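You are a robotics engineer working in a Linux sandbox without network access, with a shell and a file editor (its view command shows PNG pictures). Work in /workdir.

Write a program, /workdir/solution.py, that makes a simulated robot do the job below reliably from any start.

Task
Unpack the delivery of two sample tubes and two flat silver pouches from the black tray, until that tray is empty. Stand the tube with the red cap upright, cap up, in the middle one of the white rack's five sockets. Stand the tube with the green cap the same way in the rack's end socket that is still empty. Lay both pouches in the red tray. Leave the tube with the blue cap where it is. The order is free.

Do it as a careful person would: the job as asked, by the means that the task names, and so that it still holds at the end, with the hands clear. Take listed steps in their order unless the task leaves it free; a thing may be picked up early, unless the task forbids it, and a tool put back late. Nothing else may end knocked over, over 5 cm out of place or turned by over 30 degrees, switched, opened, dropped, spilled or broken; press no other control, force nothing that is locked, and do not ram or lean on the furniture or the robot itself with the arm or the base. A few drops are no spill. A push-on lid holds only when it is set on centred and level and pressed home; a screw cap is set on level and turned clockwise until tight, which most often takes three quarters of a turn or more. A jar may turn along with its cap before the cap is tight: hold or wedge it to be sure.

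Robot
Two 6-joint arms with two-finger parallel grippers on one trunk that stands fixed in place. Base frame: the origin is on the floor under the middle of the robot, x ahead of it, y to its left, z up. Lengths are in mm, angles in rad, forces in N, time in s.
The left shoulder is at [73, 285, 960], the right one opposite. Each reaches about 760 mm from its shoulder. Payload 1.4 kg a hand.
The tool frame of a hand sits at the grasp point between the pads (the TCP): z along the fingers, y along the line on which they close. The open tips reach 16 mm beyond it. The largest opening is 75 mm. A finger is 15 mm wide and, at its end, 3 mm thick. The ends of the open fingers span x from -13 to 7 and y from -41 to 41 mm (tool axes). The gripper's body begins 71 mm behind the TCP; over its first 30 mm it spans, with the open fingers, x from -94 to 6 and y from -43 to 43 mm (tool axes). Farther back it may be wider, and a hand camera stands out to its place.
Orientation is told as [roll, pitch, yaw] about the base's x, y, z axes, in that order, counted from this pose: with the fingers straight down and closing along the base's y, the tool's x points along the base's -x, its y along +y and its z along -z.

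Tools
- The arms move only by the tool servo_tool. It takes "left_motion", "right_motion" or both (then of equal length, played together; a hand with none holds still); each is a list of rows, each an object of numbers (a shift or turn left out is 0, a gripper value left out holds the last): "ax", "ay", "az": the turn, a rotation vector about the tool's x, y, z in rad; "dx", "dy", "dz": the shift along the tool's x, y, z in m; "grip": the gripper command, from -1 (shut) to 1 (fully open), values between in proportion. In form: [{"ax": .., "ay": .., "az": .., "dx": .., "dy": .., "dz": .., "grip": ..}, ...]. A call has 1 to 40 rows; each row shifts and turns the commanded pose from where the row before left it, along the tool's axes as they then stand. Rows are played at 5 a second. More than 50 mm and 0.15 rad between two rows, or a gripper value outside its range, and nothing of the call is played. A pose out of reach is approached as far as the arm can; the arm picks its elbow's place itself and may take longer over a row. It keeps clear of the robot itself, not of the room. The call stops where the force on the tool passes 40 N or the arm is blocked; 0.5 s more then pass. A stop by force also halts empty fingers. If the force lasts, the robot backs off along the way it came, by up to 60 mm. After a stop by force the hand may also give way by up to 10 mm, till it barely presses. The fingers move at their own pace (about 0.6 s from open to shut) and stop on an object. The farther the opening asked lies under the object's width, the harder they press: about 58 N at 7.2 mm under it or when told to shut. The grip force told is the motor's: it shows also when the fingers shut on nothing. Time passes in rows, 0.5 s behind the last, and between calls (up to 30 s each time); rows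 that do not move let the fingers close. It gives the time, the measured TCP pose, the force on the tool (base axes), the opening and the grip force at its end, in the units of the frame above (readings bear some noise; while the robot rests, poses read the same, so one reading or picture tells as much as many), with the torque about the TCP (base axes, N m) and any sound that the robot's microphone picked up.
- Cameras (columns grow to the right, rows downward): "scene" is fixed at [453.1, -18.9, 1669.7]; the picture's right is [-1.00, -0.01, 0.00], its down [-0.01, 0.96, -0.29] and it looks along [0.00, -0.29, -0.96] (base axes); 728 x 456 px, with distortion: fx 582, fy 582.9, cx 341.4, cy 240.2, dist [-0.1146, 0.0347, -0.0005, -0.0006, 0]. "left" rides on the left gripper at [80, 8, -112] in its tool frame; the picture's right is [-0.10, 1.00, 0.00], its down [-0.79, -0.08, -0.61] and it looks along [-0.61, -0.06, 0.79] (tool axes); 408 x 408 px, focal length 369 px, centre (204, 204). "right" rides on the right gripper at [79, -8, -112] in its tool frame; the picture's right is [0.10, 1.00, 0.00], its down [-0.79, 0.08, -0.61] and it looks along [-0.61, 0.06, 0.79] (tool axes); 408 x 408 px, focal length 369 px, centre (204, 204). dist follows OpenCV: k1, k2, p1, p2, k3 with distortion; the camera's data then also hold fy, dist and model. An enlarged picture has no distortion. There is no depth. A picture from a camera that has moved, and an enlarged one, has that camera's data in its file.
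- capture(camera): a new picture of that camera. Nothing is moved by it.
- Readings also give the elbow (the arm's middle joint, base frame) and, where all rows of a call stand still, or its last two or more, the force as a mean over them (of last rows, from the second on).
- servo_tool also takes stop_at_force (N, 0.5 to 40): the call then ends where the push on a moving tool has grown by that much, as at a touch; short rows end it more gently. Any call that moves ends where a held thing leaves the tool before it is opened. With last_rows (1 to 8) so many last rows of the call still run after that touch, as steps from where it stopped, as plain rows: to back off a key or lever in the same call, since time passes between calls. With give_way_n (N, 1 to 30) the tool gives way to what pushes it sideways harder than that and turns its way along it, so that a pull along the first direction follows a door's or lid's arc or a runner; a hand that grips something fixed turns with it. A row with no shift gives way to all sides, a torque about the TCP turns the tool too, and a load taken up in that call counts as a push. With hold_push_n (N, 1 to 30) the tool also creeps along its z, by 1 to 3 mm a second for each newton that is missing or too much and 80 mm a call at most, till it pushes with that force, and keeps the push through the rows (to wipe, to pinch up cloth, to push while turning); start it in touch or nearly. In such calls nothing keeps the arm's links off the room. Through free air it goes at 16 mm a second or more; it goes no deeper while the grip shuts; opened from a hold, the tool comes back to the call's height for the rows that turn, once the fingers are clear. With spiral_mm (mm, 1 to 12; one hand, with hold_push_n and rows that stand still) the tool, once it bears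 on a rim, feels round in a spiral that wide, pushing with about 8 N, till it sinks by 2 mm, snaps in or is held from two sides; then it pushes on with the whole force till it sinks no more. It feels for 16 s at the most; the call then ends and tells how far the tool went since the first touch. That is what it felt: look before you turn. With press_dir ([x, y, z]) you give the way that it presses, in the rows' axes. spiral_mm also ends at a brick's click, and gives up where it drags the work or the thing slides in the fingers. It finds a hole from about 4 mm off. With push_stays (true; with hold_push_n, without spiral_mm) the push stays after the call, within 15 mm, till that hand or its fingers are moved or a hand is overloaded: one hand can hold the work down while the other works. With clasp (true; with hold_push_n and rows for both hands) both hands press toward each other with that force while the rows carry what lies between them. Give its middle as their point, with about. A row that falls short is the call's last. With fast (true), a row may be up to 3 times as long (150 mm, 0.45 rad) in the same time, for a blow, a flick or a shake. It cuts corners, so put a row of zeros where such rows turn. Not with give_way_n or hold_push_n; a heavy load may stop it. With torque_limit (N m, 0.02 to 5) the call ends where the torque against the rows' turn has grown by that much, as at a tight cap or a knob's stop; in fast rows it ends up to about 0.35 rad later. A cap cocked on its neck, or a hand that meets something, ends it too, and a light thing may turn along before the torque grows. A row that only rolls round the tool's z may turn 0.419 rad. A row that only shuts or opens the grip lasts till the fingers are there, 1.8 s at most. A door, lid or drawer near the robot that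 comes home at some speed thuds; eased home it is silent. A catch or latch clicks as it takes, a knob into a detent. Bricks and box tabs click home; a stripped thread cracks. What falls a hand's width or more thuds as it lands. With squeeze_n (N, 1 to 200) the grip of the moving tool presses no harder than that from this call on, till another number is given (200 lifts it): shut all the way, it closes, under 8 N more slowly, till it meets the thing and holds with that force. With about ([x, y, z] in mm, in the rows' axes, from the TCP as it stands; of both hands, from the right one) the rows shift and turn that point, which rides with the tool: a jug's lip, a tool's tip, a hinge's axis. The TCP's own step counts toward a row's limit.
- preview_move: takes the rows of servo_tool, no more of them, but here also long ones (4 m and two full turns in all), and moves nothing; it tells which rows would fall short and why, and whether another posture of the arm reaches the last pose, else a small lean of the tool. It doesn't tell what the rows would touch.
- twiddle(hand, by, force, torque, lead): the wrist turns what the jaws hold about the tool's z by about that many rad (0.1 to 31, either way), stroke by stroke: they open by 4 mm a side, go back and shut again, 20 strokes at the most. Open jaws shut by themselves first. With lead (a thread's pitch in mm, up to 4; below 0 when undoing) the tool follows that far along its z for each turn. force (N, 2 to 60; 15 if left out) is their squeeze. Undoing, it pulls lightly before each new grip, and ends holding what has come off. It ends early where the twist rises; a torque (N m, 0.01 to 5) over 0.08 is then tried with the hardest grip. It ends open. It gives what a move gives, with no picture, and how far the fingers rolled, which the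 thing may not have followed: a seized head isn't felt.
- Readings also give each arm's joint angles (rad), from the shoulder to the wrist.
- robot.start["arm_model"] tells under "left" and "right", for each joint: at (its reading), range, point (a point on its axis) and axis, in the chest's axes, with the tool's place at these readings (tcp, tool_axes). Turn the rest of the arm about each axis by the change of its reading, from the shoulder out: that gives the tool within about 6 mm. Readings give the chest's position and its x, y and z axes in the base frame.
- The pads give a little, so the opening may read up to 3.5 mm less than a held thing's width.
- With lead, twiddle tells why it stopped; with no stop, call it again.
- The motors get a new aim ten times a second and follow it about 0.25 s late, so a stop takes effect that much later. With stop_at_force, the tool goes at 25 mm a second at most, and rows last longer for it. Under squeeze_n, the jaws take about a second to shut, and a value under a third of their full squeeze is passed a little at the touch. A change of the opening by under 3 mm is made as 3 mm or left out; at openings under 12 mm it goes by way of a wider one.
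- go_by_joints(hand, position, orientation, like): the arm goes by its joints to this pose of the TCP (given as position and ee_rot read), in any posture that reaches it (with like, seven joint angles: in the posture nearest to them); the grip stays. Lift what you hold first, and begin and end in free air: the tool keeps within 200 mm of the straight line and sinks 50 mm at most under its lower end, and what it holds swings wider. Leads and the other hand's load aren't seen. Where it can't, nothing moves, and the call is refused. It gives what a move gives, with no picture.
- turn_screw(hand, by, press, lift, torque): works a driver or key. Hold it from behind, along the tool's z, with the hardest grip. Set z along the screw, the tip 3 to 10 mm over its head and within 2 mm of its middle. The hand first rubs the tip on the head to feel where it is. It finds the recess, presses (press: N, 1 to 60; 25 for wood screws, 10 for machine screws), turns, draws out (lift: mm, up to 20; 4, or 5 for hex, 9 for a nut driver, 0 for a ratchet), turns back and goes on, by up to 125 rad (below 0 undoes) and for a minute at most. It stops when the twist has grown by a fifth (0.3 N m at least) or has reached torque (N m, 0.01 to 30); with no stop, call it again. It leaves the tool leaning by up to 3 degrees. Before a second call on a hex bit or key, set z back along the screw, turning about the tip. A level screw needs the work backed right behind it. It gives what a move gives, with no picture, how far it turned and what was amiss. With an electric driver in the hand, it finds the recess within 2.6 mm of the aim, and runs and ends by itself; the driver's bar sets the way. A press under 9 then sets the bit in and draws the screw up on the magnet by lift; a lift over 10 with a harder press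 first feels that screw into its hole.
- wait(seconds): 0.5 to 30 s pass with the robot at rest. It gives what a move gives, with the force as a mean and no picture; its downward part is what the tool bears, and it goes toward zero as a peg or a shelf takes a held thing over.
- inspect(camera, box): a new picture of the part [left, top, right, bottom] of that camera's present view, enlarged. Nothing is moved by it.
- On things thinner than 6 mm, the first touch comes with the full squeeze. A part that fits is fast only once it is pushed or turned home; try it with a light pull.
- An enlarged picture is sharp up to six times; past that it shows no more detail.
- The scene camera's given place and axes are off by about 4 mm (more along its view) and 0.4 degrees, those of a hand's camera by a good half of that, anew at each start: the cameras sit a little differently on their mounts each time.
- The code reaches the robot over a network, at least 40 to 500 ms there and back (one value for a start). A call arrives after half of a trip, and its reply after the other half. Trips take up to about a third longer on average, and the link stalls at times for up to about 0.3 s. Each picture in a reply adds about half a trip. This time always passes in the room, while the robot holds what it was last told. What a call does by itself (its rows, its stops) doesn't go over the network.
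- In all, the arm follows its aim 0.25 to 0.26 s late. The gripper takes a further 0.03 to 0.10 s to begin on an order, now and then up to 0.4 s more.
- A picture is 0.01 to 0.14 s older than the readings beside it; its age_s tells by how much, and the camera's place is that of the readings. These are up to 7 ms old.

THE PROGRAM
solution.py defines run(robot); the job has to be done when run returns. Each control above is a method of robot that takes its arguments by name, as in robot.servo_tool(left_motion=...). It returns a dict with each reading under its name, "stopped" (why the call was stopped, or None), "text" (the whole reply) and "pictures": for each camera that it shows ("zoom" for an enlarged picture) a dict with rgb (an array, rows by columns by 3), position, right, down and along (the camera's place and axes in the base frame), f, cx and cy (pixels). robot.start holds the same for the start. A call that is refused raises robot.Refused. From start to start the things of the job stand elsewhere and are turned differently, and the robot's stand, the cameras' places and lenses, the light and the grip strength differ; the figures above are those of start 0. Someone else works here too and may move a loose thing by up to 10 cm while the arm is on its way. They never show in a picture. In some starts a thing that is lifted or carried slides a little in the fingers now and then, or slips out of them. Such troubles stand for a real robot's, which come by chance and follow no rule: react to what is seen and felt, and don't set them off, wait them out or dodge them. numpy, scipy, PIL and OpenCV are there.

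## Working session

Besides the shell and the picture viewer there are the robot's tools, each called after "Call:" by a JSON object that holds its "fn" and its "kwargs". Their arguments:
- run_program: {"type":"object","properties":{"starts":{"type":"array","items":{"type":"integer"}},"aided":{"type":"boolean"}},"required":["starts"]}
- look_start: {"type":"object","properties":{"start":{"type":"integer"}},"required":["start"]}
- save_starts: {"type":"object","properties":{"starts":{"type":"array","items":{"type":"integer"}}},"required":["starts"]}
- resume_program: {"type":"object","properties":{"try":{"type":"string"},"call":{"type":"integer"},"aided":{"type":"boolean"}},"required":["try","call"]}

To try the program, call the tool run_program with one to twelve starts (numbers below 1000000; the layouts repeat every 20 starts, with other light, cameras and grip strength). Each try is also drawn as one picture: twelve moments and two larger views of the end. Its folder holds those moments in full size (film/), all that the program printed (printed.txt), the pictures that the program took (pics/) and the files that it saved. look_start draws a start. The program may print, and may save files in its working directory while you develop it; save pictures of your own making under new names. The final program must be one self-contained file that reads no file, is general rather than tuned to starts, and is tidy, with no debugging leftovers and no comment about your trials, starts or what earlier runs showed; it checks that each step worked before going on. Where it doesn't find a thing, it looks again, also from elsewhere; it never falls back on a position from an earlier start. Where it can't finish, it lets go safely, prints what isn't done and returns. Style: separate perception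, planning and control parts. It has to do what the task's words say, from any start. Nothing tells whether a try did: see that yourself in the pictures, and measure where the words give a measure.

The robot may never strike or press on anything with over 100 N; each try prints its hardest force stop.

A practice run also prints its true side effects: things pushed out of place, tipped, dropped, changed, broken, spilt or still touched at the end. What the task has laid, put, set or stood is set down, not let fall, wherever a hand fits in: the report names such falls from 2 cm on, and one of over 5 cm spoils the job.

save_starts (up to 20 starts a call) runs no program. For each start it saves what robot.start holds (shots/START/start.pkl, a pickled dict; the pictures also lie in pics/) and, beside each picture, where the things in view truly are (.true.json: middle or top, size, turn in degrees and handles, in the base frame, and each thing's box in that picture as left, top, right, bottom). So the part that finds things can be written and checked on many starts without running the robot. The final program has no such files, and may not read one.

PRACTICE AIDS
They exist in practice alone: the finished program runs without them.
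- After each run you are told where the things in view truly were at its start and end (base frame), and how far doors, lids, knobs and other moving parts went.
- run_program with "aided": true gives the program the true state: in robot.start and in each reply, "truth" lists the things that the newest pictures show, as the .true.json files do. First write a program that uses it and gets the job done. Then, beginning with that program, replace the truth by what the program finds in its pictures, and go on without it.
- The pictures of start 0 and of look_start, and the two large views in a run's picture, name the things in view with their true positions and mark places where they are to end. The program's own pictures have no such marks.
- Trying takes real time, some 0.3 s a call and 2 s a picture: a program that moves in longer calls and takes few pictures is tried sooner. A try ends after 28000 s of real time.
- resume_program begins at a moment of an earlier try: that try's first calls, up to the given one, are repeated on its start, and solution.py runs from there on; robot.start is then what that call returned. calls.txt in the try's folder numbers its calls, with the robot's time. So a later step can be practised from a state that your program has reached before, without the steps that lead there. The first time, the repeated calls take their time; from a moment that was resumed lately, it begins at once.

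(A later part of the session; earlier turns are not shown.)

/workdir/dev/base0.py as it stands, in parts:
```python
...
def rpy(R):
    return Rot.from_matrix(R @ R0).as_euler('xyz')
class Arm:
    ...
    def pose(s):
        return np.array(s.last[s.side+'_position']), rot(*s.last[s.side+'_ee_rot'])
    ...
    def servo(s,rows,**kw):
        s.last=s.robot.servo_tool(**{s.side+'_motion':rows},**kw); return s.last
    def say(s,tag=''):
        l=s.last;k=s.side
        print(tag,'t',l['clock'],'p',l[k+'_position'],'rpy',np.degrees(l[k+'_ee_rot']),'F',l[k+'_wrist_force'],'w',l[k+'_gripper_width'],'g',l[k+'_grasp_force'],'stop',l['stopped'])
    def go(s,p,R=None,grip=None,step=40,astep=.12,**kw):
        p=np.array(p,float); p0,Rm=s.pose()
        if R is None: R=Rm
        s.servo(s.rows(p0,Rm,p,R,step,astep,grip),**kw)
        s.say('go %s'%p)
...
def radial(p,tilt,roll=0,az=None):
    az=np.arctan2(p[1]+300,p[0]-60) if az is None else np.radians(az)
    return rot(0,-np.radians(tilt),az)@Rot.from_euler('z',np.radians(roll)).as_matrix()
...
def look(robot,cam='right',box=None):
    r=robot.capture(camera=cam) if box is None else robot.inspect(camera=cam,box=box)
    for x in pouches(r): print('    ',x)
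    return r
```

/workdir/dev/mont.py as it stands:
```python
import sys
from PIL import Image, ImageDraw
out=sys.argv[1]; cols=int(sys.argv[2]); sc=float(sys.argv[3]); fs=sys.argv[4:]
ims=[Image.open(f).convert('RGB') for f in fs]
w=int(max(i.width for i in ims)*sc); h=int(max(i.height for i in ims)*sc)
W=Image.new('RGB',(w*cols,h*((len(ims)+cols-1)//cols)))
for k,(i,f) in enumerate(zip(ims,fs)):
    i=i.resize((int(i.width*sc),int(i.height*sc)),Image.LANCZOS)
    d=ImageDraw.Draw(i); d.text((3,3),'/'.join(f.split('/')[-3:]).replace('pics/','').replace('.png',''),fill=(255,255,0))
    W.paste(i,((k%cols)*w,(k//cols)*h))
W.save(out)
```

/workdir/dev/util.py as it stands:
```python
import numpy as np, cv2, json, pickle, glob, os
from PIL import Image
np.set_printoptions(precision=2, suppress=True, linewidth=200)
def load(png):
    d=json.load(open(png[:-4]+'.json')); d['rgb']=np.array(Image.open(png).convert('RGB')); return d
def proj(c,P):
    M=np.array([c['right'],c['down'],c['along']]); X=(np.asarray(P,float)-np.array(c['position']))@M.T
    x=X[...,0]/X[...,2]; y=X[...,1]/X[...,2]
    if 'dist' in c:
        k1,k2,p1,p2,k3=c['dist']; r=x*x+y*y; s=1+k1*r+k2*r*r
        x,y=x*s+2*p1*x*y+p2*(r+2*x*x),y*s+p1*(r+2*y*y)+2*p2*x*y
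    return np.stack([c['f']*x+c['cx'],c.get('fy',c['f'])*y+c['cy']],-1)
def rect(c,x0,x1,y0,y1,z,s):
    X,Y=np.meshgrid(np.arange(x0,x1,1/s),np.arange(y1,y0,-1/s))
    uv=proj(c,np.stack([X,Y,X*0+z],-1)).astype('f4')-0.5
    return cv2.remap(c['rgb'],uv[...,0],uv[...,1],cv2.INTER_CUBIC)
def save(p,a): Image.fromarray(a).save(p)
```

View /tmp/a.png

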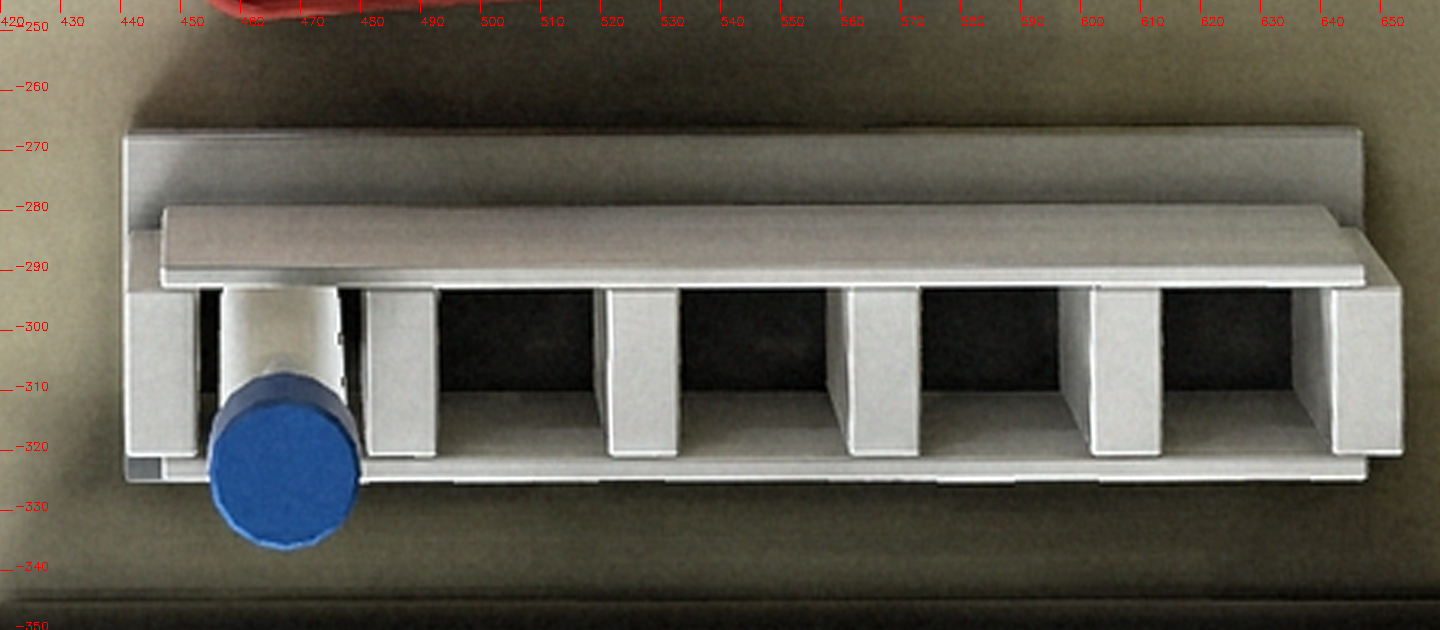

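```bash
cd /workdir; cat > dev/fit0.py <<'EOF'
exec(open('/workdir/dev/util.py').read())
from scipy.spatial.transform import Rotation as Rot
R0 = np.diag([-1., 1., -1.])
def rot(r=0,p=0,y=0): return Rot.from_euler('xyz',[r,p,y]).as_matrix() @ R0
def Rz(a): c,s=np.cos(a),np.sin(a); return np.array([[c,-s,0],[s,c,0],[0,0,1]])
def ring(hx,hy,r,step=8):
    P=[];N=[]
    for k,(a,b) in enumerate([(hx,hy),(hy,hx),(hx,hy),(hy,hx)]):
        Q=Rz(k*np.pi/2)
        for t in np.linspace(-(b-r),b-r,int(2*(b-r)/step)+1): P.append(Q@[a,t,0]);N.append(Q@[1,0,0])
        for t in np.radians([22,45,68]): n=np.array([np.cos(t),np.sin(t),0]);P.append(Q@(np.array([a-r,b-r,0])+r*n));N.append(Q@n)
    return np.array(P),np.array(N)
def tray_edges(eye,hx,hy,r,prof):
    P,N=ring(hx,hy,r)
    best=None
    C=np.stack([P-N*i+[0,0,z] for i,z in prof]); D=C-eye
    s=(D*N).sum(-1)/-D[...,2]
    k=s.argmax(0); return C[k,np.arange(len(P))],N,np.cross([0,0,1],N)
BOX=[((-107,-30,0),(107,30,5)),((-100,14,5),(100,18,40)),((-100,-18,5),(100,-14,40))]+[((c-6,-14,5),(c+6,14,40)) for c in range(-100,101,40)]
def rack_edges(eye):
    E=[]
    def seg(a,b,n,step=4):
        a=np.array(a,float);b=np.array(b,float);L=np.linalg.norm(b-a);k=max(2,int(L/step))
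        for t in (np.arange(k)+.5)/k:E.append((a+(b-a)*t,n,(b-a)/L))
    for s in (1,-1):
        seg((-98,18*s,40),(98,18*s,40),(0,s,0)); seg((106*s,-12,40),(106*s,12,40),(s,0,0))
        for c in range(-80,81,40):
            seg((c-12,14*s,40),(c+12,14*s,40),(0,-s,0)); seg((c+14*s,-12,40),(c+14*s,12,40),(-s,0,0))
        z=0 if eye[1]*s>30 else 5
        seg((-105,30*s,z),(105,30*s,z),(0,s,0),6)
    P,N,T=[np.array(x,float) for x in zip(*E)]
    D=eye-P; ok=np.ones(len(P),bool)
    for lo,hi in BOX:
        t0=(np.array(lo)-P-N*.3)/D;t1=(np.array(hi)-P-N*.3)/D
        a=np.minimum(t0,t1).max(1);b=np.maximum(t0,t1).min(1); ok&=~((b>a)&(a>1e-3))
    return P[ok],N[ok],T[ok]
def chans(rgb):
    f=cv2.GaussianBlur(rgb.astype('f4'),(0,0),.8); L=np.log(f+15)
    return dict(dark=-L[...,:2].mean(-1),red=L[...,0]-L[...,1],white=L[...,2]*1.5)
def fmask():
    m=np.ones((408,408),'u1')
    cv2.fillPoly(m,[np.array([(0,235),(60,190),(105,128),(128,132),(112,310),(220,315),(222,352),(290,360),(288,170),(305,145),(335,155),(408,260),(408,408),(0,408)])],0)
    return m
def moved(c,tcp,x):
    Q=Rot.from_rotvec(x[3:6]).as_matrix(); d=dict(c)
    d['position']=tcp+x[:3]+Q@(np.array(c['position'])-tcp)
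    for k in('right','down','along'):d[k]=Q@np.array(c[k])
    return d
PROF=dict(black=(140,150,15,[(0,26),(6,0)]),red=(90,70,15,[(0,28),(6,0)]))
def edges(c,objs,prof=PROF):
    out=[]
    for name,(p,yaw) in objs.items():
        Q=Rz(yaw);eye=Q.T@(np.array(c['position'])-p)
        P,N,T=rack_edges(eye) if name=='rack' else tray_edges(eye,*prof[name])
        out.append((P@Q.T+p,N@Q.T,T@Q.T,dict(rack='white',black='dark',red='red')[name]))
    return out
def normals(c,P,N,T):
    u=proj(c,P);t=proj(c,P+T*.5)-u;t/=np.linalg.norm(t,axis=-1,keepdims=True)+1e-9
    n=np.stack([-t[:,1],t[:,0]],1);n*=np.sign(((proj(c,P+N*.5)-u)*n).sum(1))[:,None];return u,n,t
def samp(im,uv): return cv2.remap(im,(uv[...,0]-.5).astype('f4'),(uv[...,1]-.5).astype('f4'),cv2.INTER_LINEAR,borderMode=cv2.BORDER_REPLICATE)
def measure(c,E,ch,mask,L):
    out=[]
    for j,(P,N,T,k) in enumerate(E):
        u,n,t=normals(c,P,N,T); h,w=mask.shape
        ok=(u[:,0]>3)&(u[:,0]<w-3)&(u[:,1]>3)&(u[:,1]<h-3)&((P-c['position'])@c['along']>20)
        ok[ok]=mask[u[ok,1].astype(int),u[ok,0].astype(int)]>0
        if ok.sum()<1: continue
        s=np.arange(-L-1,L+1.01,.5)
        pr=sum(samp(ch[k],u[ok,None]+n[ok,None]*s[:,None]+t[ok,None]*o) for o in(-1.5,0,1.5))/3
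        g=pr[:,:-4]-pr[:,4:]; s=s[2:-2]
        i=(np.minimum(g,.3+.05*g)*np.exp(-.5*(s/L)**2))[:,1:-1].argmax(1)+1; r=np.arange(len(i))
        for _ in range(3): i=np.clip(i+(g[r,i+1]>g[r,i])-(g[r,i-1]>g[r,i]),1,len(s)-2)
        a,b,d=g[r,i-1],g[r,i],g[r,i+1]
        off=s[i]+.5*np.clip(.5*(a-d)/np.minimum(a-2*b+d,-1e-6),-1,1)
        out.append((P[ok],n[ok],u[ok]+n[ok]*off[:,None],np.clip((b-.04)/.15,0,1),np.where(ok)[0],j))
    return out
def fit(c,tcp,objs,x,mask,Ls=(12,8,5,3,3),prof=PROF):
    ch=chans(c['rgb']); sig=np.array([10,10,10,.1,.1,.1])
    for L in Ls:
        m=measure(moved(c,tcp,x),edges(moved(c,tcp,x),objs,prof),ch,mask,L)
        P,n,u,w=[np.concatenate([q[i] for q in m]) for i in range(4)]
        f=lambda x:((proj(moved(c,tcp,x),P)-u)*n).sum(1)
        for it in range(4):
            r=f(x);J=np.stack([(f(x+np.eye(6)[i]*sig[i]*1e-3)-r)/(sig[i]*1e-3) for i in range(6)],1)
            W=w/(1+(r/(L/4))**2)**2
            H=(J.T*W)@J+np.diag(sig**-2.);x=x-np.linalg.solve(H,(J.T*W)@r+x/sig**2)
    return x,(w*(abs(f(x))<1)).sum(),len(w),np.sqrt(np.diag(np.linalg.inv(H))),m
def draw(c,objs,s=2,prof=PROF):
    im=cv2.resize(c['rgb'],None,fx=s,fy=s,interpolation=cv2.INTER_CUBIC)
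    for P,N,T,k in edges(c,objs,prof):
        for u in proj(c,P[(P-c['position'])@c['along']>20]): cv2.circle(im,tuple((u*s-.5).round().astype(int).tolist()),1,(0,255,0),-1)
    return im
def truth_objs(tr):
    o={}
    for t in tr:
        k={'tube rack':'rack','accessory tray':'black','tested tray':'red'}.get(t['name'])
        if k:o[k]=(np.array([*t['centre'][:2],740.]),np.radians(t['yaw']))
    return o
EOF
cat > /tmp/t.py <<'EOF'
exec(open('/workdir/dev/fit0.py').read())
import itertools
for st in (0,3):
    S=pickle.load(open(f'runs/004_start{st}/shots.pkl','rb'))[:-1]
    objs=truth_objs(json.load(open(f'shots/{st}/pics/000_scene.true.json'))['things']); ims=[]; x0=None
    for r in S:
        c=r['pictures']['right'];tcp=np.array(r['right_position'])
        if x0 is None: c0=[np.r_[0,0,0,np.radians(a)] for a in itertools.product((-4,0,4),repeat=3)]
        else: c0=[x0]+[x0+np.r_[0,0,0,np.radians(1.5)*s*np.eye(3)[i]] for i in range(3) for s in(1,-1)]
        x,sc,n,sd,_=max((fit(c,tcp,objs,x,fmask()) for x in c0),key=lambda a:a[1])
        if x0 is None:x0=x
        R=rot(*r['right_ee_rot'])
        print(tcp,x[:3],np.degrees(x[3:]),'tool',R.T@x[:3],np.degrees(R.T@x[3:]),int(sc),n,sd[:3],np.degrees(sd[3:]))
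        ims.append(draw(moved(c,tcp,x),objs))
    save(f'/tmp/f{st}.png',np.vstack([np.hstack([ims[0],ims[1]]),np.hstack([ims[7],ims[8]])]))
EOF
time python3 /tmp/t.py
```

```text
Traceback (most recent call last):
  File "/tmp/t.py", line 7, in <module>
    c=r['pictures']['right'];tcp=np.array(r['right_position'])
                                          ~^^^^^^^^^^^^^^^^^^
KeyError: 'right_position'

real	0m0.577s
user	0m0.553s
sys	0m0.113s
```

View /tmp/f0.png

```text
The path /tmp/f0.png does not exist. Please provide a valid path.
```

```bash
cd /workdir; cat >> dev/fit0.py <<'EOF'
def mount(start):
    c=start['pictures']['right'];R=rot(*start['right_ee_rot'])
    return R.T@(c['position']-np.array(start['right_position'])),R.T@np.array([c['right'],c['down'],c['along']]).T
def tool(c,mt):
    R=np.array([c['right'],c['down'],c['along']]).T@mt[1].T; return np.array(c['position'])-R@mt[0],R
EOF
sed -i "s/tcp=np.array(r\['right_position'\])/tcp,R=tool(c,mount(pickle.load(open(f'shots\/{st}\/start.pkl','rb'))))/; /R=rot(\*r/d" /tmp/t.py; time python3 /tmp/t.py; python3 -c "
exec(open('/workdir/dev/fit0.py').read())
for st in range(5): m=mount(pickle.load(open(f'shots/{st}/start.pkl','rb')));print(m[0],np.round(m[1].T.ravel()*100,1))"
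```

```text
[ 440.36 -299.16  899.67] [ 4.73 -1.6  -1.26] [-1.76 -2.45  1.28] tool [-4.44 -1.61  2.06] [ 1.51 -2.44 -1.57] 244 365 [0.41 0.35 0.8 ] [0.14 0.21 0.06]
[ 500.68 -300.62  901.11] [ 4.12 -0.69  7.01] [-1.89 -0.82  1.34] tool [-6.29 -0.7  -5.15] [ 1.31 -0.83 -1.91] 169 239 [0.52 0.49 0.9 ] [0.16 0.25 0.12]
[ 540.81 -300.57  879.67] [5.23 0.07 2.58] [-2.04 -1.35  1.22] tool [-5.79  0.07 -0.63] [ 1.49 -1.36 -1.84] 131 189 [0.54 0.36 0.65] [0.16 0.27 0.12]
[ 619.69 -300.48  880.91] [6.56 2.65 1.05] [-2.86 -0.13 -0.09] tool [-6.41  2.66  1.74] [ 2.64 -0.14 -1.09] 31 41 [2.13 1.33 1.67] [0.7  1.11 0.61]
[ 560.04 -300.04  882.2 ] [ 4.   -0.11  4.31] [-2.09 -1.08  0.91] tool [-5.46 -0.12 -2.19] [ 1.51 -1.09 -1.71] 99 141 [0.63 0.47 0.78] [0.2  0.31 0.17]
[ 538.9  -379.98  900.03] [ 3.03 -3.62  4.91] [-1.51 -1.23  1.23] tool [-5.31 -3.07 -2.96] [ 0.65 -1.46 -1.66] 94 146 [0.98 1.   1.11] [0.24 0.42 0.31]
[ 540.56 -219.98  903.06] [2.26 2.99 4.11] [-2.04 -2.47  0.81] tool [-4.24  2.56 -2.54] [ 1.84 -2.09 -1.78] 74 89 [1.43 0.98 1.6 ] [0.3  0.67 0.21]
[ 438.96 -398.68  901.01] [ 3.81 -6.96  5.67] [-1.8  -0.39  1.95] tool [-5.95 -5.74 -5.17] [ 1.46 -0.85 -2.08] 105 179 [0.8  0.71 1.51] [0.22 0.3  0.18]
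[ 480.71 -501.13  900.64] [ 0.34 -2.3   3.04] [-2.87 -0.67  0.47] tool [-2.04 -1.95 -2.58] [ 2.11 -1.83 -1.05] 43 44 [9.41 7.88 6.03] [0.9  1.44 1.16]
[ 561.66 -499.62  861.03] [ 0.59 -2.08  4.05] [-2.78 -0.83 -0.12] tool [-3.18 -1.7  -2.84] [ 2.02 -1.8  -1.04] 38 38 [9.09 8.72 4.61] [1.18 1.53 1.77]
[ 438.55 -298.69  899.14] [ 4.74 -1.46 -1.46] [-1.86 -2.53  1.28] tool [-4.41 -1.47  2.26] [ 1.61 -2.52 -1.59] 246 365 [0.42 0.34 0.79] [0.14 0.21 0.06]
[ 441.27 -299.04  900.07] [ 3.39  0.23 -3.31] [ 0.88 -1.12 -1.78] tool [-2.76  0.21  3.85] [-0.56 -1.13  1.9 ] 265 353 [0.47 0.37 0.81] [0.15 0.21 0.06]
[ 500.59 -299.59  899.05] [ 2.77 -0.72 -1.1 ] [ 1.11 -0.85 -1.51] tool [-2.23 -0.71  1.98] [-0.52 -0.85  1.8 ] 197 244 [0.48 0.41 0.8 ] [0.16 0.26 0.08]
[ 539.51 -300.26  879.56] [ 3.24 -0.39 -1.94] [ 0.97 -1.11 -1.52] tool [-2.38 -0.39  2.93] [-0.4  -1.11  1.76] 155 190 [0.51 0.4  0.66] [0.21 0.29 0.11]
[ 620.81 -299.45  888.09] [ 6.41  0.71 -0.99] [ 0.56  0.94 -2.38] tool [-5.4   0.73  3.6 ] [0.5  0.93 2.4 ] 33 37 [2.22 1.51 1.96] [0.75 1.15 0.71]
[ 555.86 -300.25  872.06] [ 3.57 -0.28 -1.39] [ 1.64 -0.25 -1.45] tool [-2.72 -0.28  2.69] [-0.93 -0.25  1.99] 128 159 [0.47 0.36 0.65] [0.2  0.31 0.14]
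[ 539.26 -378.78  900.27] [ 3.32 -2.15 -0.73] [ 1.96 -0.81 -1.05] tool [-2.97 -1.59  2.2 ] [-1.42 -0.49  1.83] 101 141 [0.93 0.78 0.92] [0.21 0.38 0.26]
[ 538.2  -218.22  900.96] [ 1.92  3.03 -0.47] [ 1.02 -0.54 -1.13] tool [-1.96  2.67  1.44] [-0.36 -0.7   1.41] 103 108 [1.04 0.91 0.81] [0.26 0.49 0.21]
[ 438.63 -402.53  899.14] [ 1.95 -6.08  5.55] [ 0.95  0.44 -1.68] tool [-3.87 -5.41 -5.23] [-0.67  0.67  1.74] 132 204 [0.41 0.68 1.34] [0.2  0.3  0.12]
[ 482.73 -499.38  900.19] [-0.42  0.67 -0.69] [ 0.67 -1.27 -1.67] tool [0.83 0.43 0.49] [-0.67 -0.85  1.92] 39 41 [9.4  7.97 5.92] [0.95 1.38 1.23]
[ 560.92 -499.3   858.19] [-0.24 -0.27 -0.04] [ 0.91 -1.1  -1.99] tool [ 0.13 -0.34 -0.03] [-0.09 -0.7   2.35] 36 36 [9.13 8.78 4.59] [1.21 1.47 1.87]
[ 439.05 -298.45  899.93] [ 3.91  0.31 -3.53] [ 0.91 -0.93 -1.71] tool [-3.25  0.3   4.14] [-0.6  -0.94  1.84] 267 355 [0.46 0.37 0.79] [0.15 0.21 0.06]
[  78.74   -7.69 -112.1 ] [  9.6  99.5   0.  -78.7   7.7 -61.2 -60.9   5.9  79.1]
[  79.45   -6.9  -112.41] [  9.6  99.5   0.1 -78.8   7.6 -61.1 -60.8   5.8  79.2]
[  79.31   -7.34 -111.88] [  9.9  99.5   0.2 -78.6   8.  -61.3 -61.    5.9  79. ]
[  78.86   -7.9  -112.12] [  9.9  99.5   0.  -78.7   7.8 -61.2 -60.9   6.   79.1]
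[  78.99   -8.16 -112.37] [  9.7  99.5   0.  -78.8   7.7 -61.  -60.8   5.9  79.2]
real	0m10.246s
user	0m10.065s
sys	0m0.296s
```

View /tmp/f0.png

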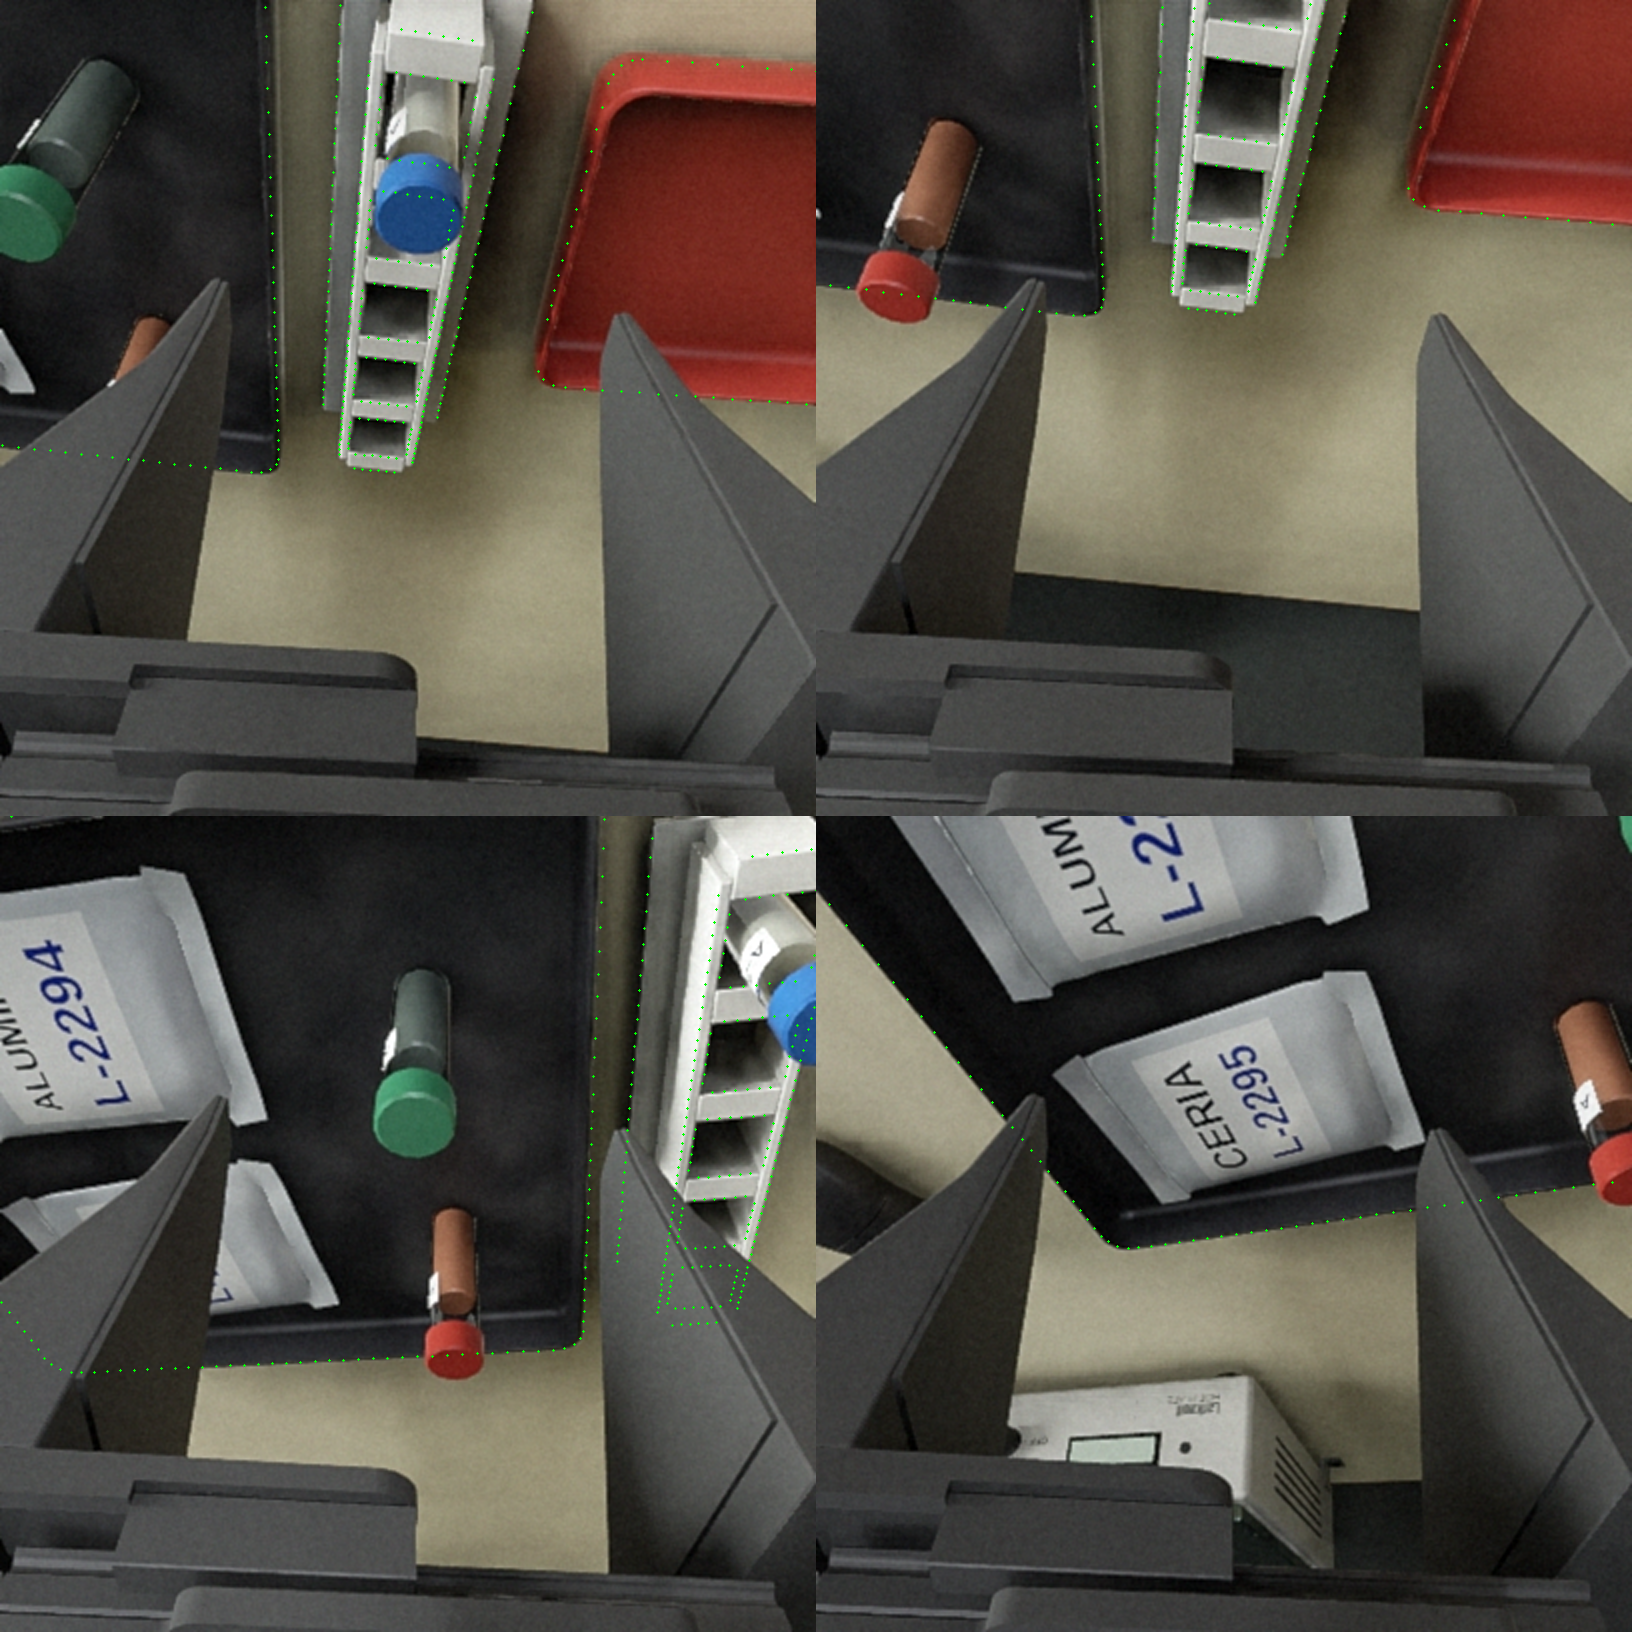

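```bash
cd /workdir; cat >> dev/base0.py <<'EOF'
import builtins
_log=open('log.txt','w')
def print(*a): builtins.print(*a,file=_log,flush=True)
EOF
cat > dev/e4.py <<'EOF'
def pouch(r,near):
    P=[t for t in r['truth'] if 'pouch' in t['name']]
    t=min(P,key=lambda t:np.hypot(t['centre'][0]-near[0],t['centre'][1]-near[1]))
    c=np.array(t['corners']); e=[c[1]-c[0],c[2]-c[1]]; e=max(e,key=np.linalg.norm)
    yaw=(np.degrees(np.arctan2(e[1],e[0]))-90+90)%180-90
    return np.array(t['centre']),yaw,t['top_z'],c[:,2]
def run(robot):
    a=Arm(robot)
    E=Rot.from_rotvec(np.radians([1.8,-1.5,-1.5])).as_matrix()
    a.go([440,-500,900],radial([440,-500],15))
    near=[475,-550]
    for F,w,roll,tilt,sq in [(10,75,0,12,30),(5,75,0,12,30),(15,75,0,12,30),(10,50,0,12,30),(10,75,2,12,30),(10,75,0,30,30)]:
        print('=====',F,w,roll,tilt,sq)
        c,yaw,_,_=pouch(look(robot),near); near=c
        R=radial(c,tilt,0,yaw)@Rot.from_euler('x',np.radians(roll)).as_matrix()@E.T
        tip=R@np.array([-5,0,16.])
        p=np.r_[c[:2],756+12]-tip
        a.go(p+[0,0,20],R,grip=w/37.5-1); a.go(p,R); 
        d=(R.T@[0,0,-1.]).tolist()
        a.servo([{}]*6,hold_push_n=F,press_dir=d); a.say('push'); print(a.last['text'][:150].replace('\n','|'))
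        g=np.linspace(w/37.5-1,-1,9)[1:]
        a.servo([{'grip':float(x)} for x in g],hold_push_n=F,press_dir=d,squeeze_n=sq); a.say('shut'); print(pouch(look(robot),near))
        p0,_=a.pose()
        a.go(p0+[0,0,60],R,step=15); a.go(p0+[0,0,60],R);  print(pouch(look(robot),near))
        a.go(p0+[0,0,5],R,step=15); a.servo([{'grip':0.6}]*3); a.go(p0+[0,0,50],R)
EOF
cat dev/base0.py dev/e4.py > solution.py
```

```text
(no output)
```

Call:
{"fn": "run_program", "kwargs": {"starts": [0], "aided": true}}

```text
start 0: the program ran to its end; ended at 103 s after 73 calls; force stops 0; side effects: pouch is still touched; picture: runs/005_start0/film.png
truly, at the start (base frame, mm): suspension tube middle [600.0, -410.0, 786.0], turned 0.0 degrees; tube rack third socket top [540.0, -300.0, 745.0], turned 0.0 degrees; suspension tube middle [480.0, -410.0, 786.0], turned 0.0 degrees; tube rack fifth socket top [620.0, -300.0, 745.0], turned 0.0 degrees; sample pouch middle [475.0, -550.0, 750.0]; tested tray middle [508.0, -150.0, 755.0], turned 94.0 degrees; sample pouch middle [605.0, -550.0, 750.0]; particle sizer power switch middle [485.0, 60.0, 820.0], turned to 7.0 degrees (shut -7.0, open 7.0); suspension tube middle [460.0, -300.0, 787.0], turned 0.0 degrees; waste hose middle [405.0, 66.0, 641.0]; tube rack middle [540.0, -300.0, 760.0], turned 0.0 degrees; accessory tray middle [540.0, -500.0, 754.0], turned 0.0 degrees; supply hose middle [382.0, 175.0, 609.0]
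truly, at the end (base frame, mm): suspension tube middle [601.0, -411.0, 786.0], turned 0.0 degrees; tube rack third socket top [540.0, -300.0, 745.0], turned 0.0 degrees; suspension tube middle [481.0, -411.0, 786.0], turned 0.0 degrees; tube rack fifth socket top [620.0, -300.0, 745.0], turned 0.0 degrees; sample pouch middle [564.0, -569.0, 772.0]; tested tray middle [508.0, -150.0, 755.0], turned 94.0 degrees; sample pouch middle [625.0, -552.0, 755.0]; accessory tray middle [541.0, -501.0, 754.0], turned 0.0 degrees; computer mouse middle [620.0, -780.0, 759.0], turned -70.0 degrees; particle sizer power switch middle [485.0, 60.0, 820.0], turned to 7.0 degrees (shut -7.0, open 7.0); tube rack middle [540.0, -300.0, 760.0], turned 0.0 degrees; suspension tube middle [460.0, -300.0, 787.0], turned 0.0 degrees; waste hose middle [405.0, 66.0, 641.0]; supply hose middle [382.0, 175.0, 609.0]
truly, parts that move: particle sizer power switch turns from -7 (shut) to 7 (open) degrees: 7 at the start, 7 to 7 on the way, 7 at the end
```

```bash
cd /workdir; D=$(ls -d runs/* | tail -1); grep -v '^    ' $D/log.txt | grep -v '^go' | cut -c1-170; P=$D/pics; python3 dev/mont.py /tmp/b.png 6 0.6 $(ls $P/0*_right.png | tail -n +2)
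```

```text
===== 10 75 0 12 30
push t 6.3 p [468.5, -552.4, 763.3] rpy [  2.01 -11.23  -1.6 ] F [0.7, -0.3, 3.0] w 75.0 g 0.1 stop None
clock: 6.3|left_position: [274.4, -10.0, 937.2]|left_ee_rot: [-0.002, -0.011, -0.002]|left_wrist_force: [0.6, -0.3, -0.1]|left_mean force: [0.24, 0.08
shut t 10.1 p [478.6, -560.6, 761.2] rpy [  0.17 -13.24  -1.32] F [-1.5, 0.3, 10.1] w 3.9 g 48.9 stop None
(array([ 479., -561.,  754.]), np.float64(51.34019174590992), 776.0, array([757., 753., 754., 755.]))
(array([ 475., -555.,  794.]), np.float64(8.569141879837645), 822.0, array([781., 804., 803., 781.]))
===== 5 75 0 12 30
push t 22.6 p [482.1, -544.3, 779.1] rpy [  3.09 -11.4  -77.92] F [-0.1, 0.2, 1.6] w 74.7 g 0.1 stop None
clock: 22.6|left_position: [274.4, -10.0, 937.2]|left_ee_rot: [-0.002, -0.011, -0.002]|left_wrist_force: [-0.7, -1.0, -1.0]|left_mean force: [0.17, -0
shut t 25.6 p [492.1, -547.9, 770.2] rpy [  5.21 -12.43 -78.38] F [1.1, -0.5, 0.4] w 36.9 g 3.2 stop stopped in row 4 (right hand): the held thing left the tool; the comm
(array([ 490., -551.,  765.]), np.float64(24.775140568831915), 803.0, array([751., 780., 762., 753.]))
(array([ 487., -546.,  766.]), np.float64(74.9315118405078), 798.0, array([792., 773., 750., 748.]))
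===== 15 75 0 12 30
push t 38.0 p [477.9, -546.2, 772.1] rpy [  1.72 -12.03 -11.29] F [-2.1, 0.8, 4.6] w 75.0 g 0.1 stop None
clock: 38.0|left_position: [274.4, -10.0, 937.2]|left_ee_rot: [-0.002, -0.011, -0.002]|left_wrist_force: [-0.8, -0.1, -0.4]|left_mean force: [-0.09, 0
shut t 42.9 p [487.7, -542.4, 766.5] rpy [  3.5  -13.92 -12.09] F [-5.3, 3.4, 16.0] w 16.1 g 21.5 stop None
(array([ 493., -545.,  765.]), np.float64(64.44003482817618), 801.0, array([749., 756., 776., 760.]))
(array([ 489., -544.,  808.]), np.float64(69.88741171092451), 846.0, array([780., 803., 780., 808.]))
===== 10 50 0 12 30
push t 56.2 p [505.2, -555.0, 774.0] rpy [ 0.29 -9.51 76.2 ] F [-0.5, 0.0, 4.1] w 49.6 g 0.0 stop None
clock: 56.2|left_position: [274.4, -10.0, 937.2]|left_ee_rot: [-0.002, -0.011, -0.002]|left_wrist_force: [0.0, -0.3, -0.5]|left_mean force: [0.07, -0.
shut t 61.0 p [517.6, -562.5, 764.1] rpy [-2.81 -8.48 77.01] F [-2.5, 1.1, 11.3] w 8.2 g 26.3 stop None
(array([ 522., -550.,  763.]), np.float64(1.2873289415250326), 797.0, array([753., 752., 762., 745.]))
(array([ 509., -542.,  775.]), np.float64(3.9451862290375743), 814.0, array([774., 770., 789., 763.]))
===== 10 75 2 12 30
push t 74.2 p [527.8, -553.0, 776.1] rpy [ -0.74 -11.92   3.78] F [5.8, -3.4, 4.3] w 75.0 g 0.1 stop None
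clock: 74.2|left_position: [274.4, -10.0, 937.2]|left_ee_rot: [-0.002, -0.011, -0.002]|left_wrist_force: [0.3, -0.5, 0.2]|left_mean force: [-0.02, 0.2
shut t 79.6 p [536.7, -553.4, 770.1] rpy [ -1.2  -13.29   3.5 ] F [-8.0, 6.0, 11.4] w 17.6 g 26.2 stop None
(array([ 540., -554.,  766.]), np.float64(-4.014175695411041), 805.0, array([745., 781., 771., 750.]))
(array([ 535., -553.,  768.]), np.float64(0.9877603996397966), 809.0, array([745., 785., 770., 749.]))
===== 10 75 0 30 30
push t 90.0 p [530.6, -555.5, 771.6] rpy [  1.2  -30.08   6.88] F [-3.0, 2.6, 2.2] w 74.9 g 0.2 stop None
clock: 90.0|left_position: [274.4, -10.0, 937.2]|left_ee_rot: [-0.002, -0.011, -0.002]|left_wrist_force: [-0.2, 0.0, 0.1]|left_mean force: [-0.34, -0.
shut t 95.6 p [556.8, -563.5, 764.6] rpy [ -1.09 -35.98   8.59] F [-9.1, 5.3, 10.6] w 21.1 g 23.3 stop None
(array([ 567., -565.,  770.]), np.float64(70.30137862541972), 804.0, array([745., 760., 780., 768.]))
(array([ 557., -563.,  807.]), np.float64(75.32360686254998), 840.0, array([780., 799., 812., 797.]))
```

View /tmp/b.png

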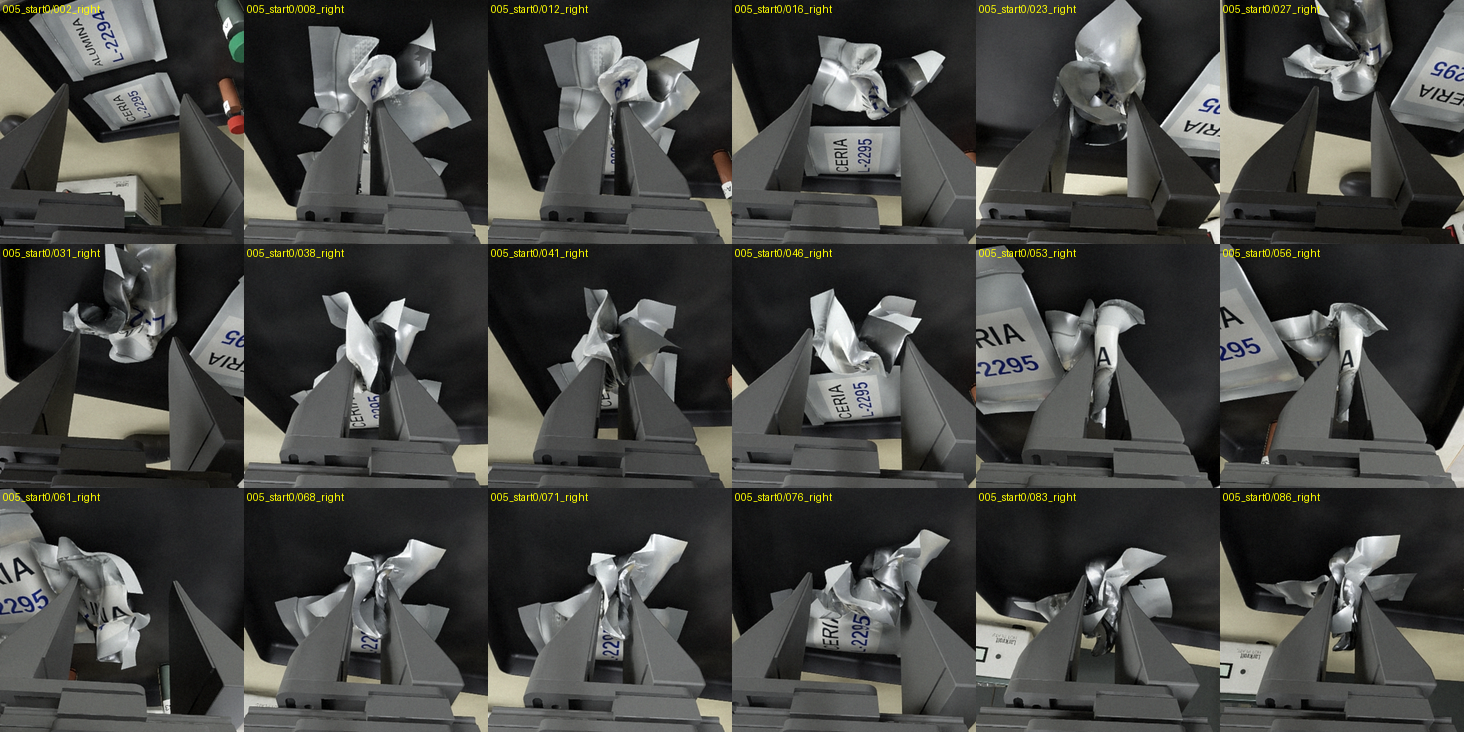

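```bash
cd /workdir; P=runs/005_start0/pics; python3 dev/mont.py /tmp/b.png 3 1.2 $P/008_right.png $P/012_right.png $P/016_right.png; sed -n 1,22p runs/005_start0/log.txt | cut -c1-200; grep stopped runs/005_start0/log.txt
```

```text
go [ 440. -500.  900.] t 1.8 p [437.7, -496.1, 902.3] rpy [  0.   -14.44 -26.99] F [-8.1, 3.9, -1.5] w 75.0 g 0.0 stop None
===== 10 75 0 12 30
     ([475.0, -550.0, 750.0], [[525.0, -481.0, 753.0], [426.0, -481.0, 754.0], [425.0, -619.0, 754.0], [524.0, -619.0, 753.0]], 756.0)
     ([605.0, -550.0, 750.0], [[647.0, -476.0, 753.0], [549.0, -487.0, 754.0], [563.0, -624.0, 754.0], [661.0, -614.0, 753.0]], 756.0)
go [ 467.16 -550.32  802.81] t 3.5 p [472.4, -552.9, 804.9] rpy [  1.49 -11.    -2.92] F [-9.6, 7.4, 1.1] w 75.0 g 0.1 stop None
go [ 467.16 -550.32  782.81] t 4.4 p [468.8, -552.6, 785.8] rpy [  1.89 -11.12  -1.6 ] F [3.0, -0.7, 1.0] w 75.0 g 0.0 stop None
push t 6.3 p [468.5, -552.4, 763.3] rpy [  2.01 -11.23  -1.6 ] F [0.7, -0.3, 3.0] w 75.0 g 0.1 stop None
clock: 6.3|left_position: [274.4, -10.0, 937.2]|left_ee_rot: [-0.002, -0.011, -0.002]|left_wrist_force: [0.6, -0.3, -0.1]|left_mean force: [0.24, 0.08
shut t 10.1 p [478.6, -560.6, 761.2] rpy [  0.17 -13.24  -1.32] F [-1.5, 0.3, 10.1] w 3.9 g 48.9 stop None
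     ([479.0, -561.0, 754.0], [[484.0, -497.0, 757.0], [422.0, -543.0, 753.0], [512.0, -615.0, 754.0], [529.0, -572.0, 755.0]], 776.0)
     ([605.0, -550.0, 750.0], [[647.0, -476.0, 753.0], [549.0, -487.0, 754.0], [563.0, -624.0, 754.0], [661.0, -614.0, 753.0]], 756.0)
(array([ 479., -561.,  754.]), np.float64(51.34019174590992), 776.0, array([757., 753., 754., 755.]))
go [ 478.6 -560.6  821.2] t 11.8 p [467.7, -552.7, 783.9] rpy [ 4.07 -7.51 -2.06] F [-8.7, 5.0, -0.9] w 4.4 g 32.1 stop None
go [ 478.6 -560.6  821.2] t 12.7 p [474.2, -557.7, 807.6] rpy [ 3.38 -8.77 -2.12] F [-1.7, 1.6, -3.0] w 4.3 g 32.0 stop None
     ([475.0, -555.0, 794.0], [[475.0, -497.0, 781.0], [425.0, -525.0, 804.0], [436.0, -598.0, 803.0], [523.0, -601.0, 781.0]], 822.0)
     ([605.0, -550.0, 750.0], [[647.0, -476.0, 753.0], [549.0, -487.0, 754.0], [563.0, -624.0, 754.0], [661.0, -614.0, 753.0]], 756.0)
(array([ 475., -555.,  794.]), np.float64(8.569141879837645), 822.0, array([781., 804., 803., 781.]))
go [ 478.6 -560.6  766.2] t 14.2 p [485.5, -564.5, 784.6] rpy [  1.2  -12.43  -1.6 ] F [5.3, -4.3, -0.4] w 4.2 g 31.4 stop None
go [ 478.6 -560.6  811.2] t 16.8 p [475.9, -558.4, 802.7] rpy [ 2.69 -9.28 -2.01] F [-6.2, 5.4, -0.6] w 59.7 g 0.0 stop None
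===== 5 75 0 12 30
     ([482.0, -550.0, 767.0], [[496.0, -506.0, 752.0], [440.0, -520.0, 795.0], [441.0, -588.0, 784.0], [519.0, -604.0, 754.0]], 803.0)
     ([605.0, -550.0, 750.0], [[647.0, -476.0, 753.0], [549.0, -487.0, 754.0], [563.0, -624.0, 754.0], [661.0, -614.0, 753.0]], 756.0)
shut t 25.6 p [492.1, -547.9, 770.2] rpy [  5.21 -12.43 -78.38] F [1.1, -0.5, 0.4] w 36.9 g 3.2 stop stopped in row 4 (right hand): the held thing left the tool; the commanded pose is now the measured one
```

View /tmp/b.png

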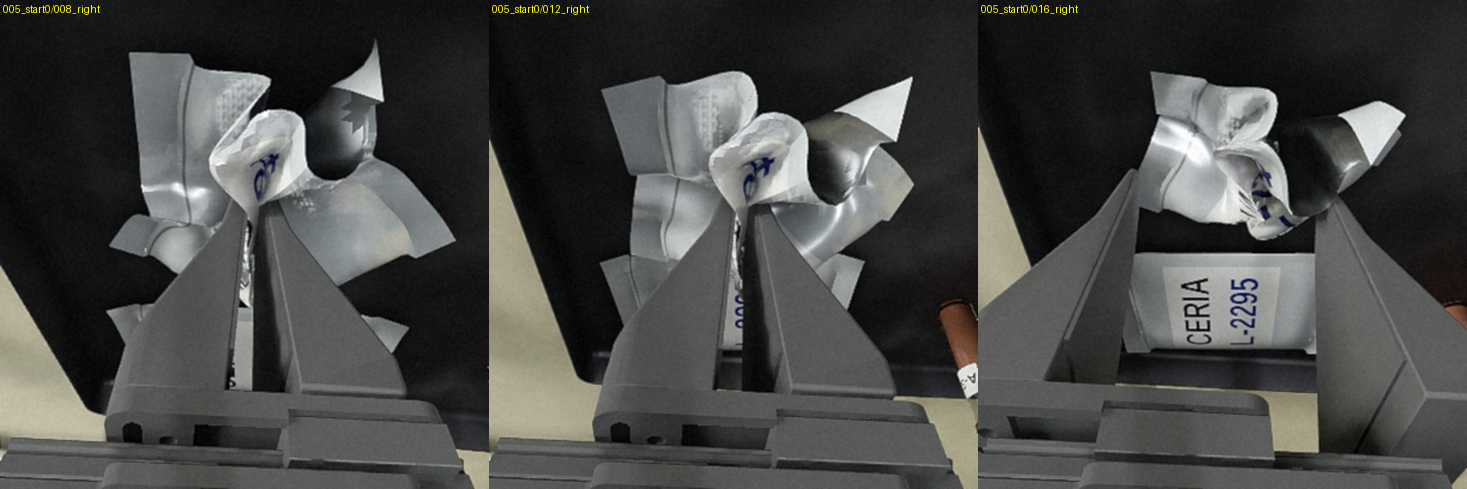

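```bash
cd /workdir; cat >> dev/base0.py <<'EOF'
class Arm2(Arm):
    def __init__(s,robot,E):
        super().__init__(robot); s.E=Rot.from_rotvec(np.radians(E[3:])).as_matrix(); s.e=np.array(E[:3],float); s.cp,s.cR=s.true(); s.w=75
    def true(s):
        p,R=s.pose(); return p+R@s.e,R@s.E
    def path(s,pts,**kw):
        rows=[]
        for p,R,w,n in pts:
            p=np.array(p,float)
            a=lambda p,R:(p-R@s.E.T@s.e,R@s.E.T)
            r=s.rows(*a(s.cp,s.cR),*a(p,R),n=n)
            if w is not None:
                for x,g in zip(r,np.linspace(s.w,w,len(r)+1)[1:]): x['grip']=float(g/37.5-1)
                s.w=w
            rows+=r; s.cp,s.cR=p,R
        s.servo(rows,**kw)
        if s.last['stopped']: s.cp,s.cR=s.true()
        p,R=s.true(); l=s.last
        print('  t',l['clock'],'cmd',s.cp,'true',p,np.degrees(rpy(R)),'F',l['right_wrist_force'],'w',l['right_gripper_width'],'g',l['right_grasp_force'],l['stopped'])
    def to(s,p,R=None,w=None,n=None,**kw): s.path([(p,s.cR if R is None else R,w,n)],**kw)
    def settle(s,p,R,k=1):
        for i in range(k):
            q,Q=s.true(); s.to(s.cp+p-q,R@Q.T@s.cR)
def pouch(r,near):
    P=[t for t in r['truth'] if 'pouch' in t['name']]
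    t=min(P,key=lambda t:np.hypot(t['centre'][0]-near[0],t['centre'][1]-near[1]))
    print('   pouch',t['centre'],t['corners'],t['top_z'])
    return np.array(t['centre'])
EOF
cat > dev/e5.py <<'EOF'
def pinch(robot,a,c,tilt,yaw,w0,depth,wend):
    print('=== pinch',c,tilt,yaw,w0,depth,wend)
    R=radial(c,tilt,0,yaw); tip=R@np.array([-3,0,16.]); p=np.r_[c[:2],756]-tip
    a.to(p+[0,0,40],R,w=w0); a.to(p+[0,0,8]); a.settle(p+[0,0,8],R)
    b=a.cp-[0,0,8]
    a.to(b-[0,0,depth],n=3)
    for w in wend:
        a.to(a.cp,w=w,n=4); pouch(robot.capture(camera='right'),c)
        if a.last['right_grasp_force']>5: break
    a.to(b+[0,0,50],n=5); pouch(robot.capture(camera='right'),c)
    a.to(b+[0,0,0],n=4); a.to(a.cp,w=w0+15,n=4); a.to(b+[0,0,60]); pouch(robot.capture(camera='right'),c)
def scoop(robot,a,c,edge,tilt,w0,out,depth,tilt2,wend):
    print('=== scoop',c,tilt,w0,out,depth,tilt2,wend)
    def pose(t,w,dz=0):
        R=radial(c,t,-90,0); s=np.sign(R[0,1]); A=np.array([edge-out,c[1],744+dz])
        return A-R@np.array([-3,-s*w/2,16.]),R
    p,R=pose(tilt,w0,8)
    a.to(p+[0,0,50],R,w=w0); a.to(p+[0,0,8]); a.settle(p+[0,0,8],R)
    off=a.cp-p-[0,0,8]; dR=a.cR@R.T
    a.to(pose(tilt,w0,-depth)[0]+off,n=3);  pouch(robot.capture(camera='right'),c)
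    for w,t in zip(wend,tilt2):
        p,R=pose(t,w,-depth); a.to(p+off,dR@R,w=w,n=4); pouch(robot.capture(camera='right'),c)
        if a.last['right_grasp_force']>5: break
    a.to(p+off+[0,0,60+depth],n=5); pouch(robot.capture(camera='right'),c)
    a.to(p+off+[0,0,depth+5],n=4); a.to(a.cp,w=w0,n=3); a.to(a.cp+[-15,0,60]); pouch(robot.capture(camera='right'),c)
def run(robot):
    first=robot.start['right_position'][0]<300
    a=Arm2(robot,[-4,-2,-2,1.8,-1.5,-1.5] if first else [-3,-2,0,-0.6,-0.8,1.9])
    a.to([440,-500,900],radial([440,-500],15))
    if first:
        pinch(robot,a,[475,-550],12,0,50,15,(30,20,15,11,8))
        pinch(robot,a,[605,-550],32,0,60,15,(30,20,15,11,8))
    else:
        scoop(robot,a,[475,-550],425,8,45,8,10,(10,14,18,18),(30,18,10,5))
EOF
cat dev/base0.py dev/e5.py > solution.py
```

```text
(no output)
```

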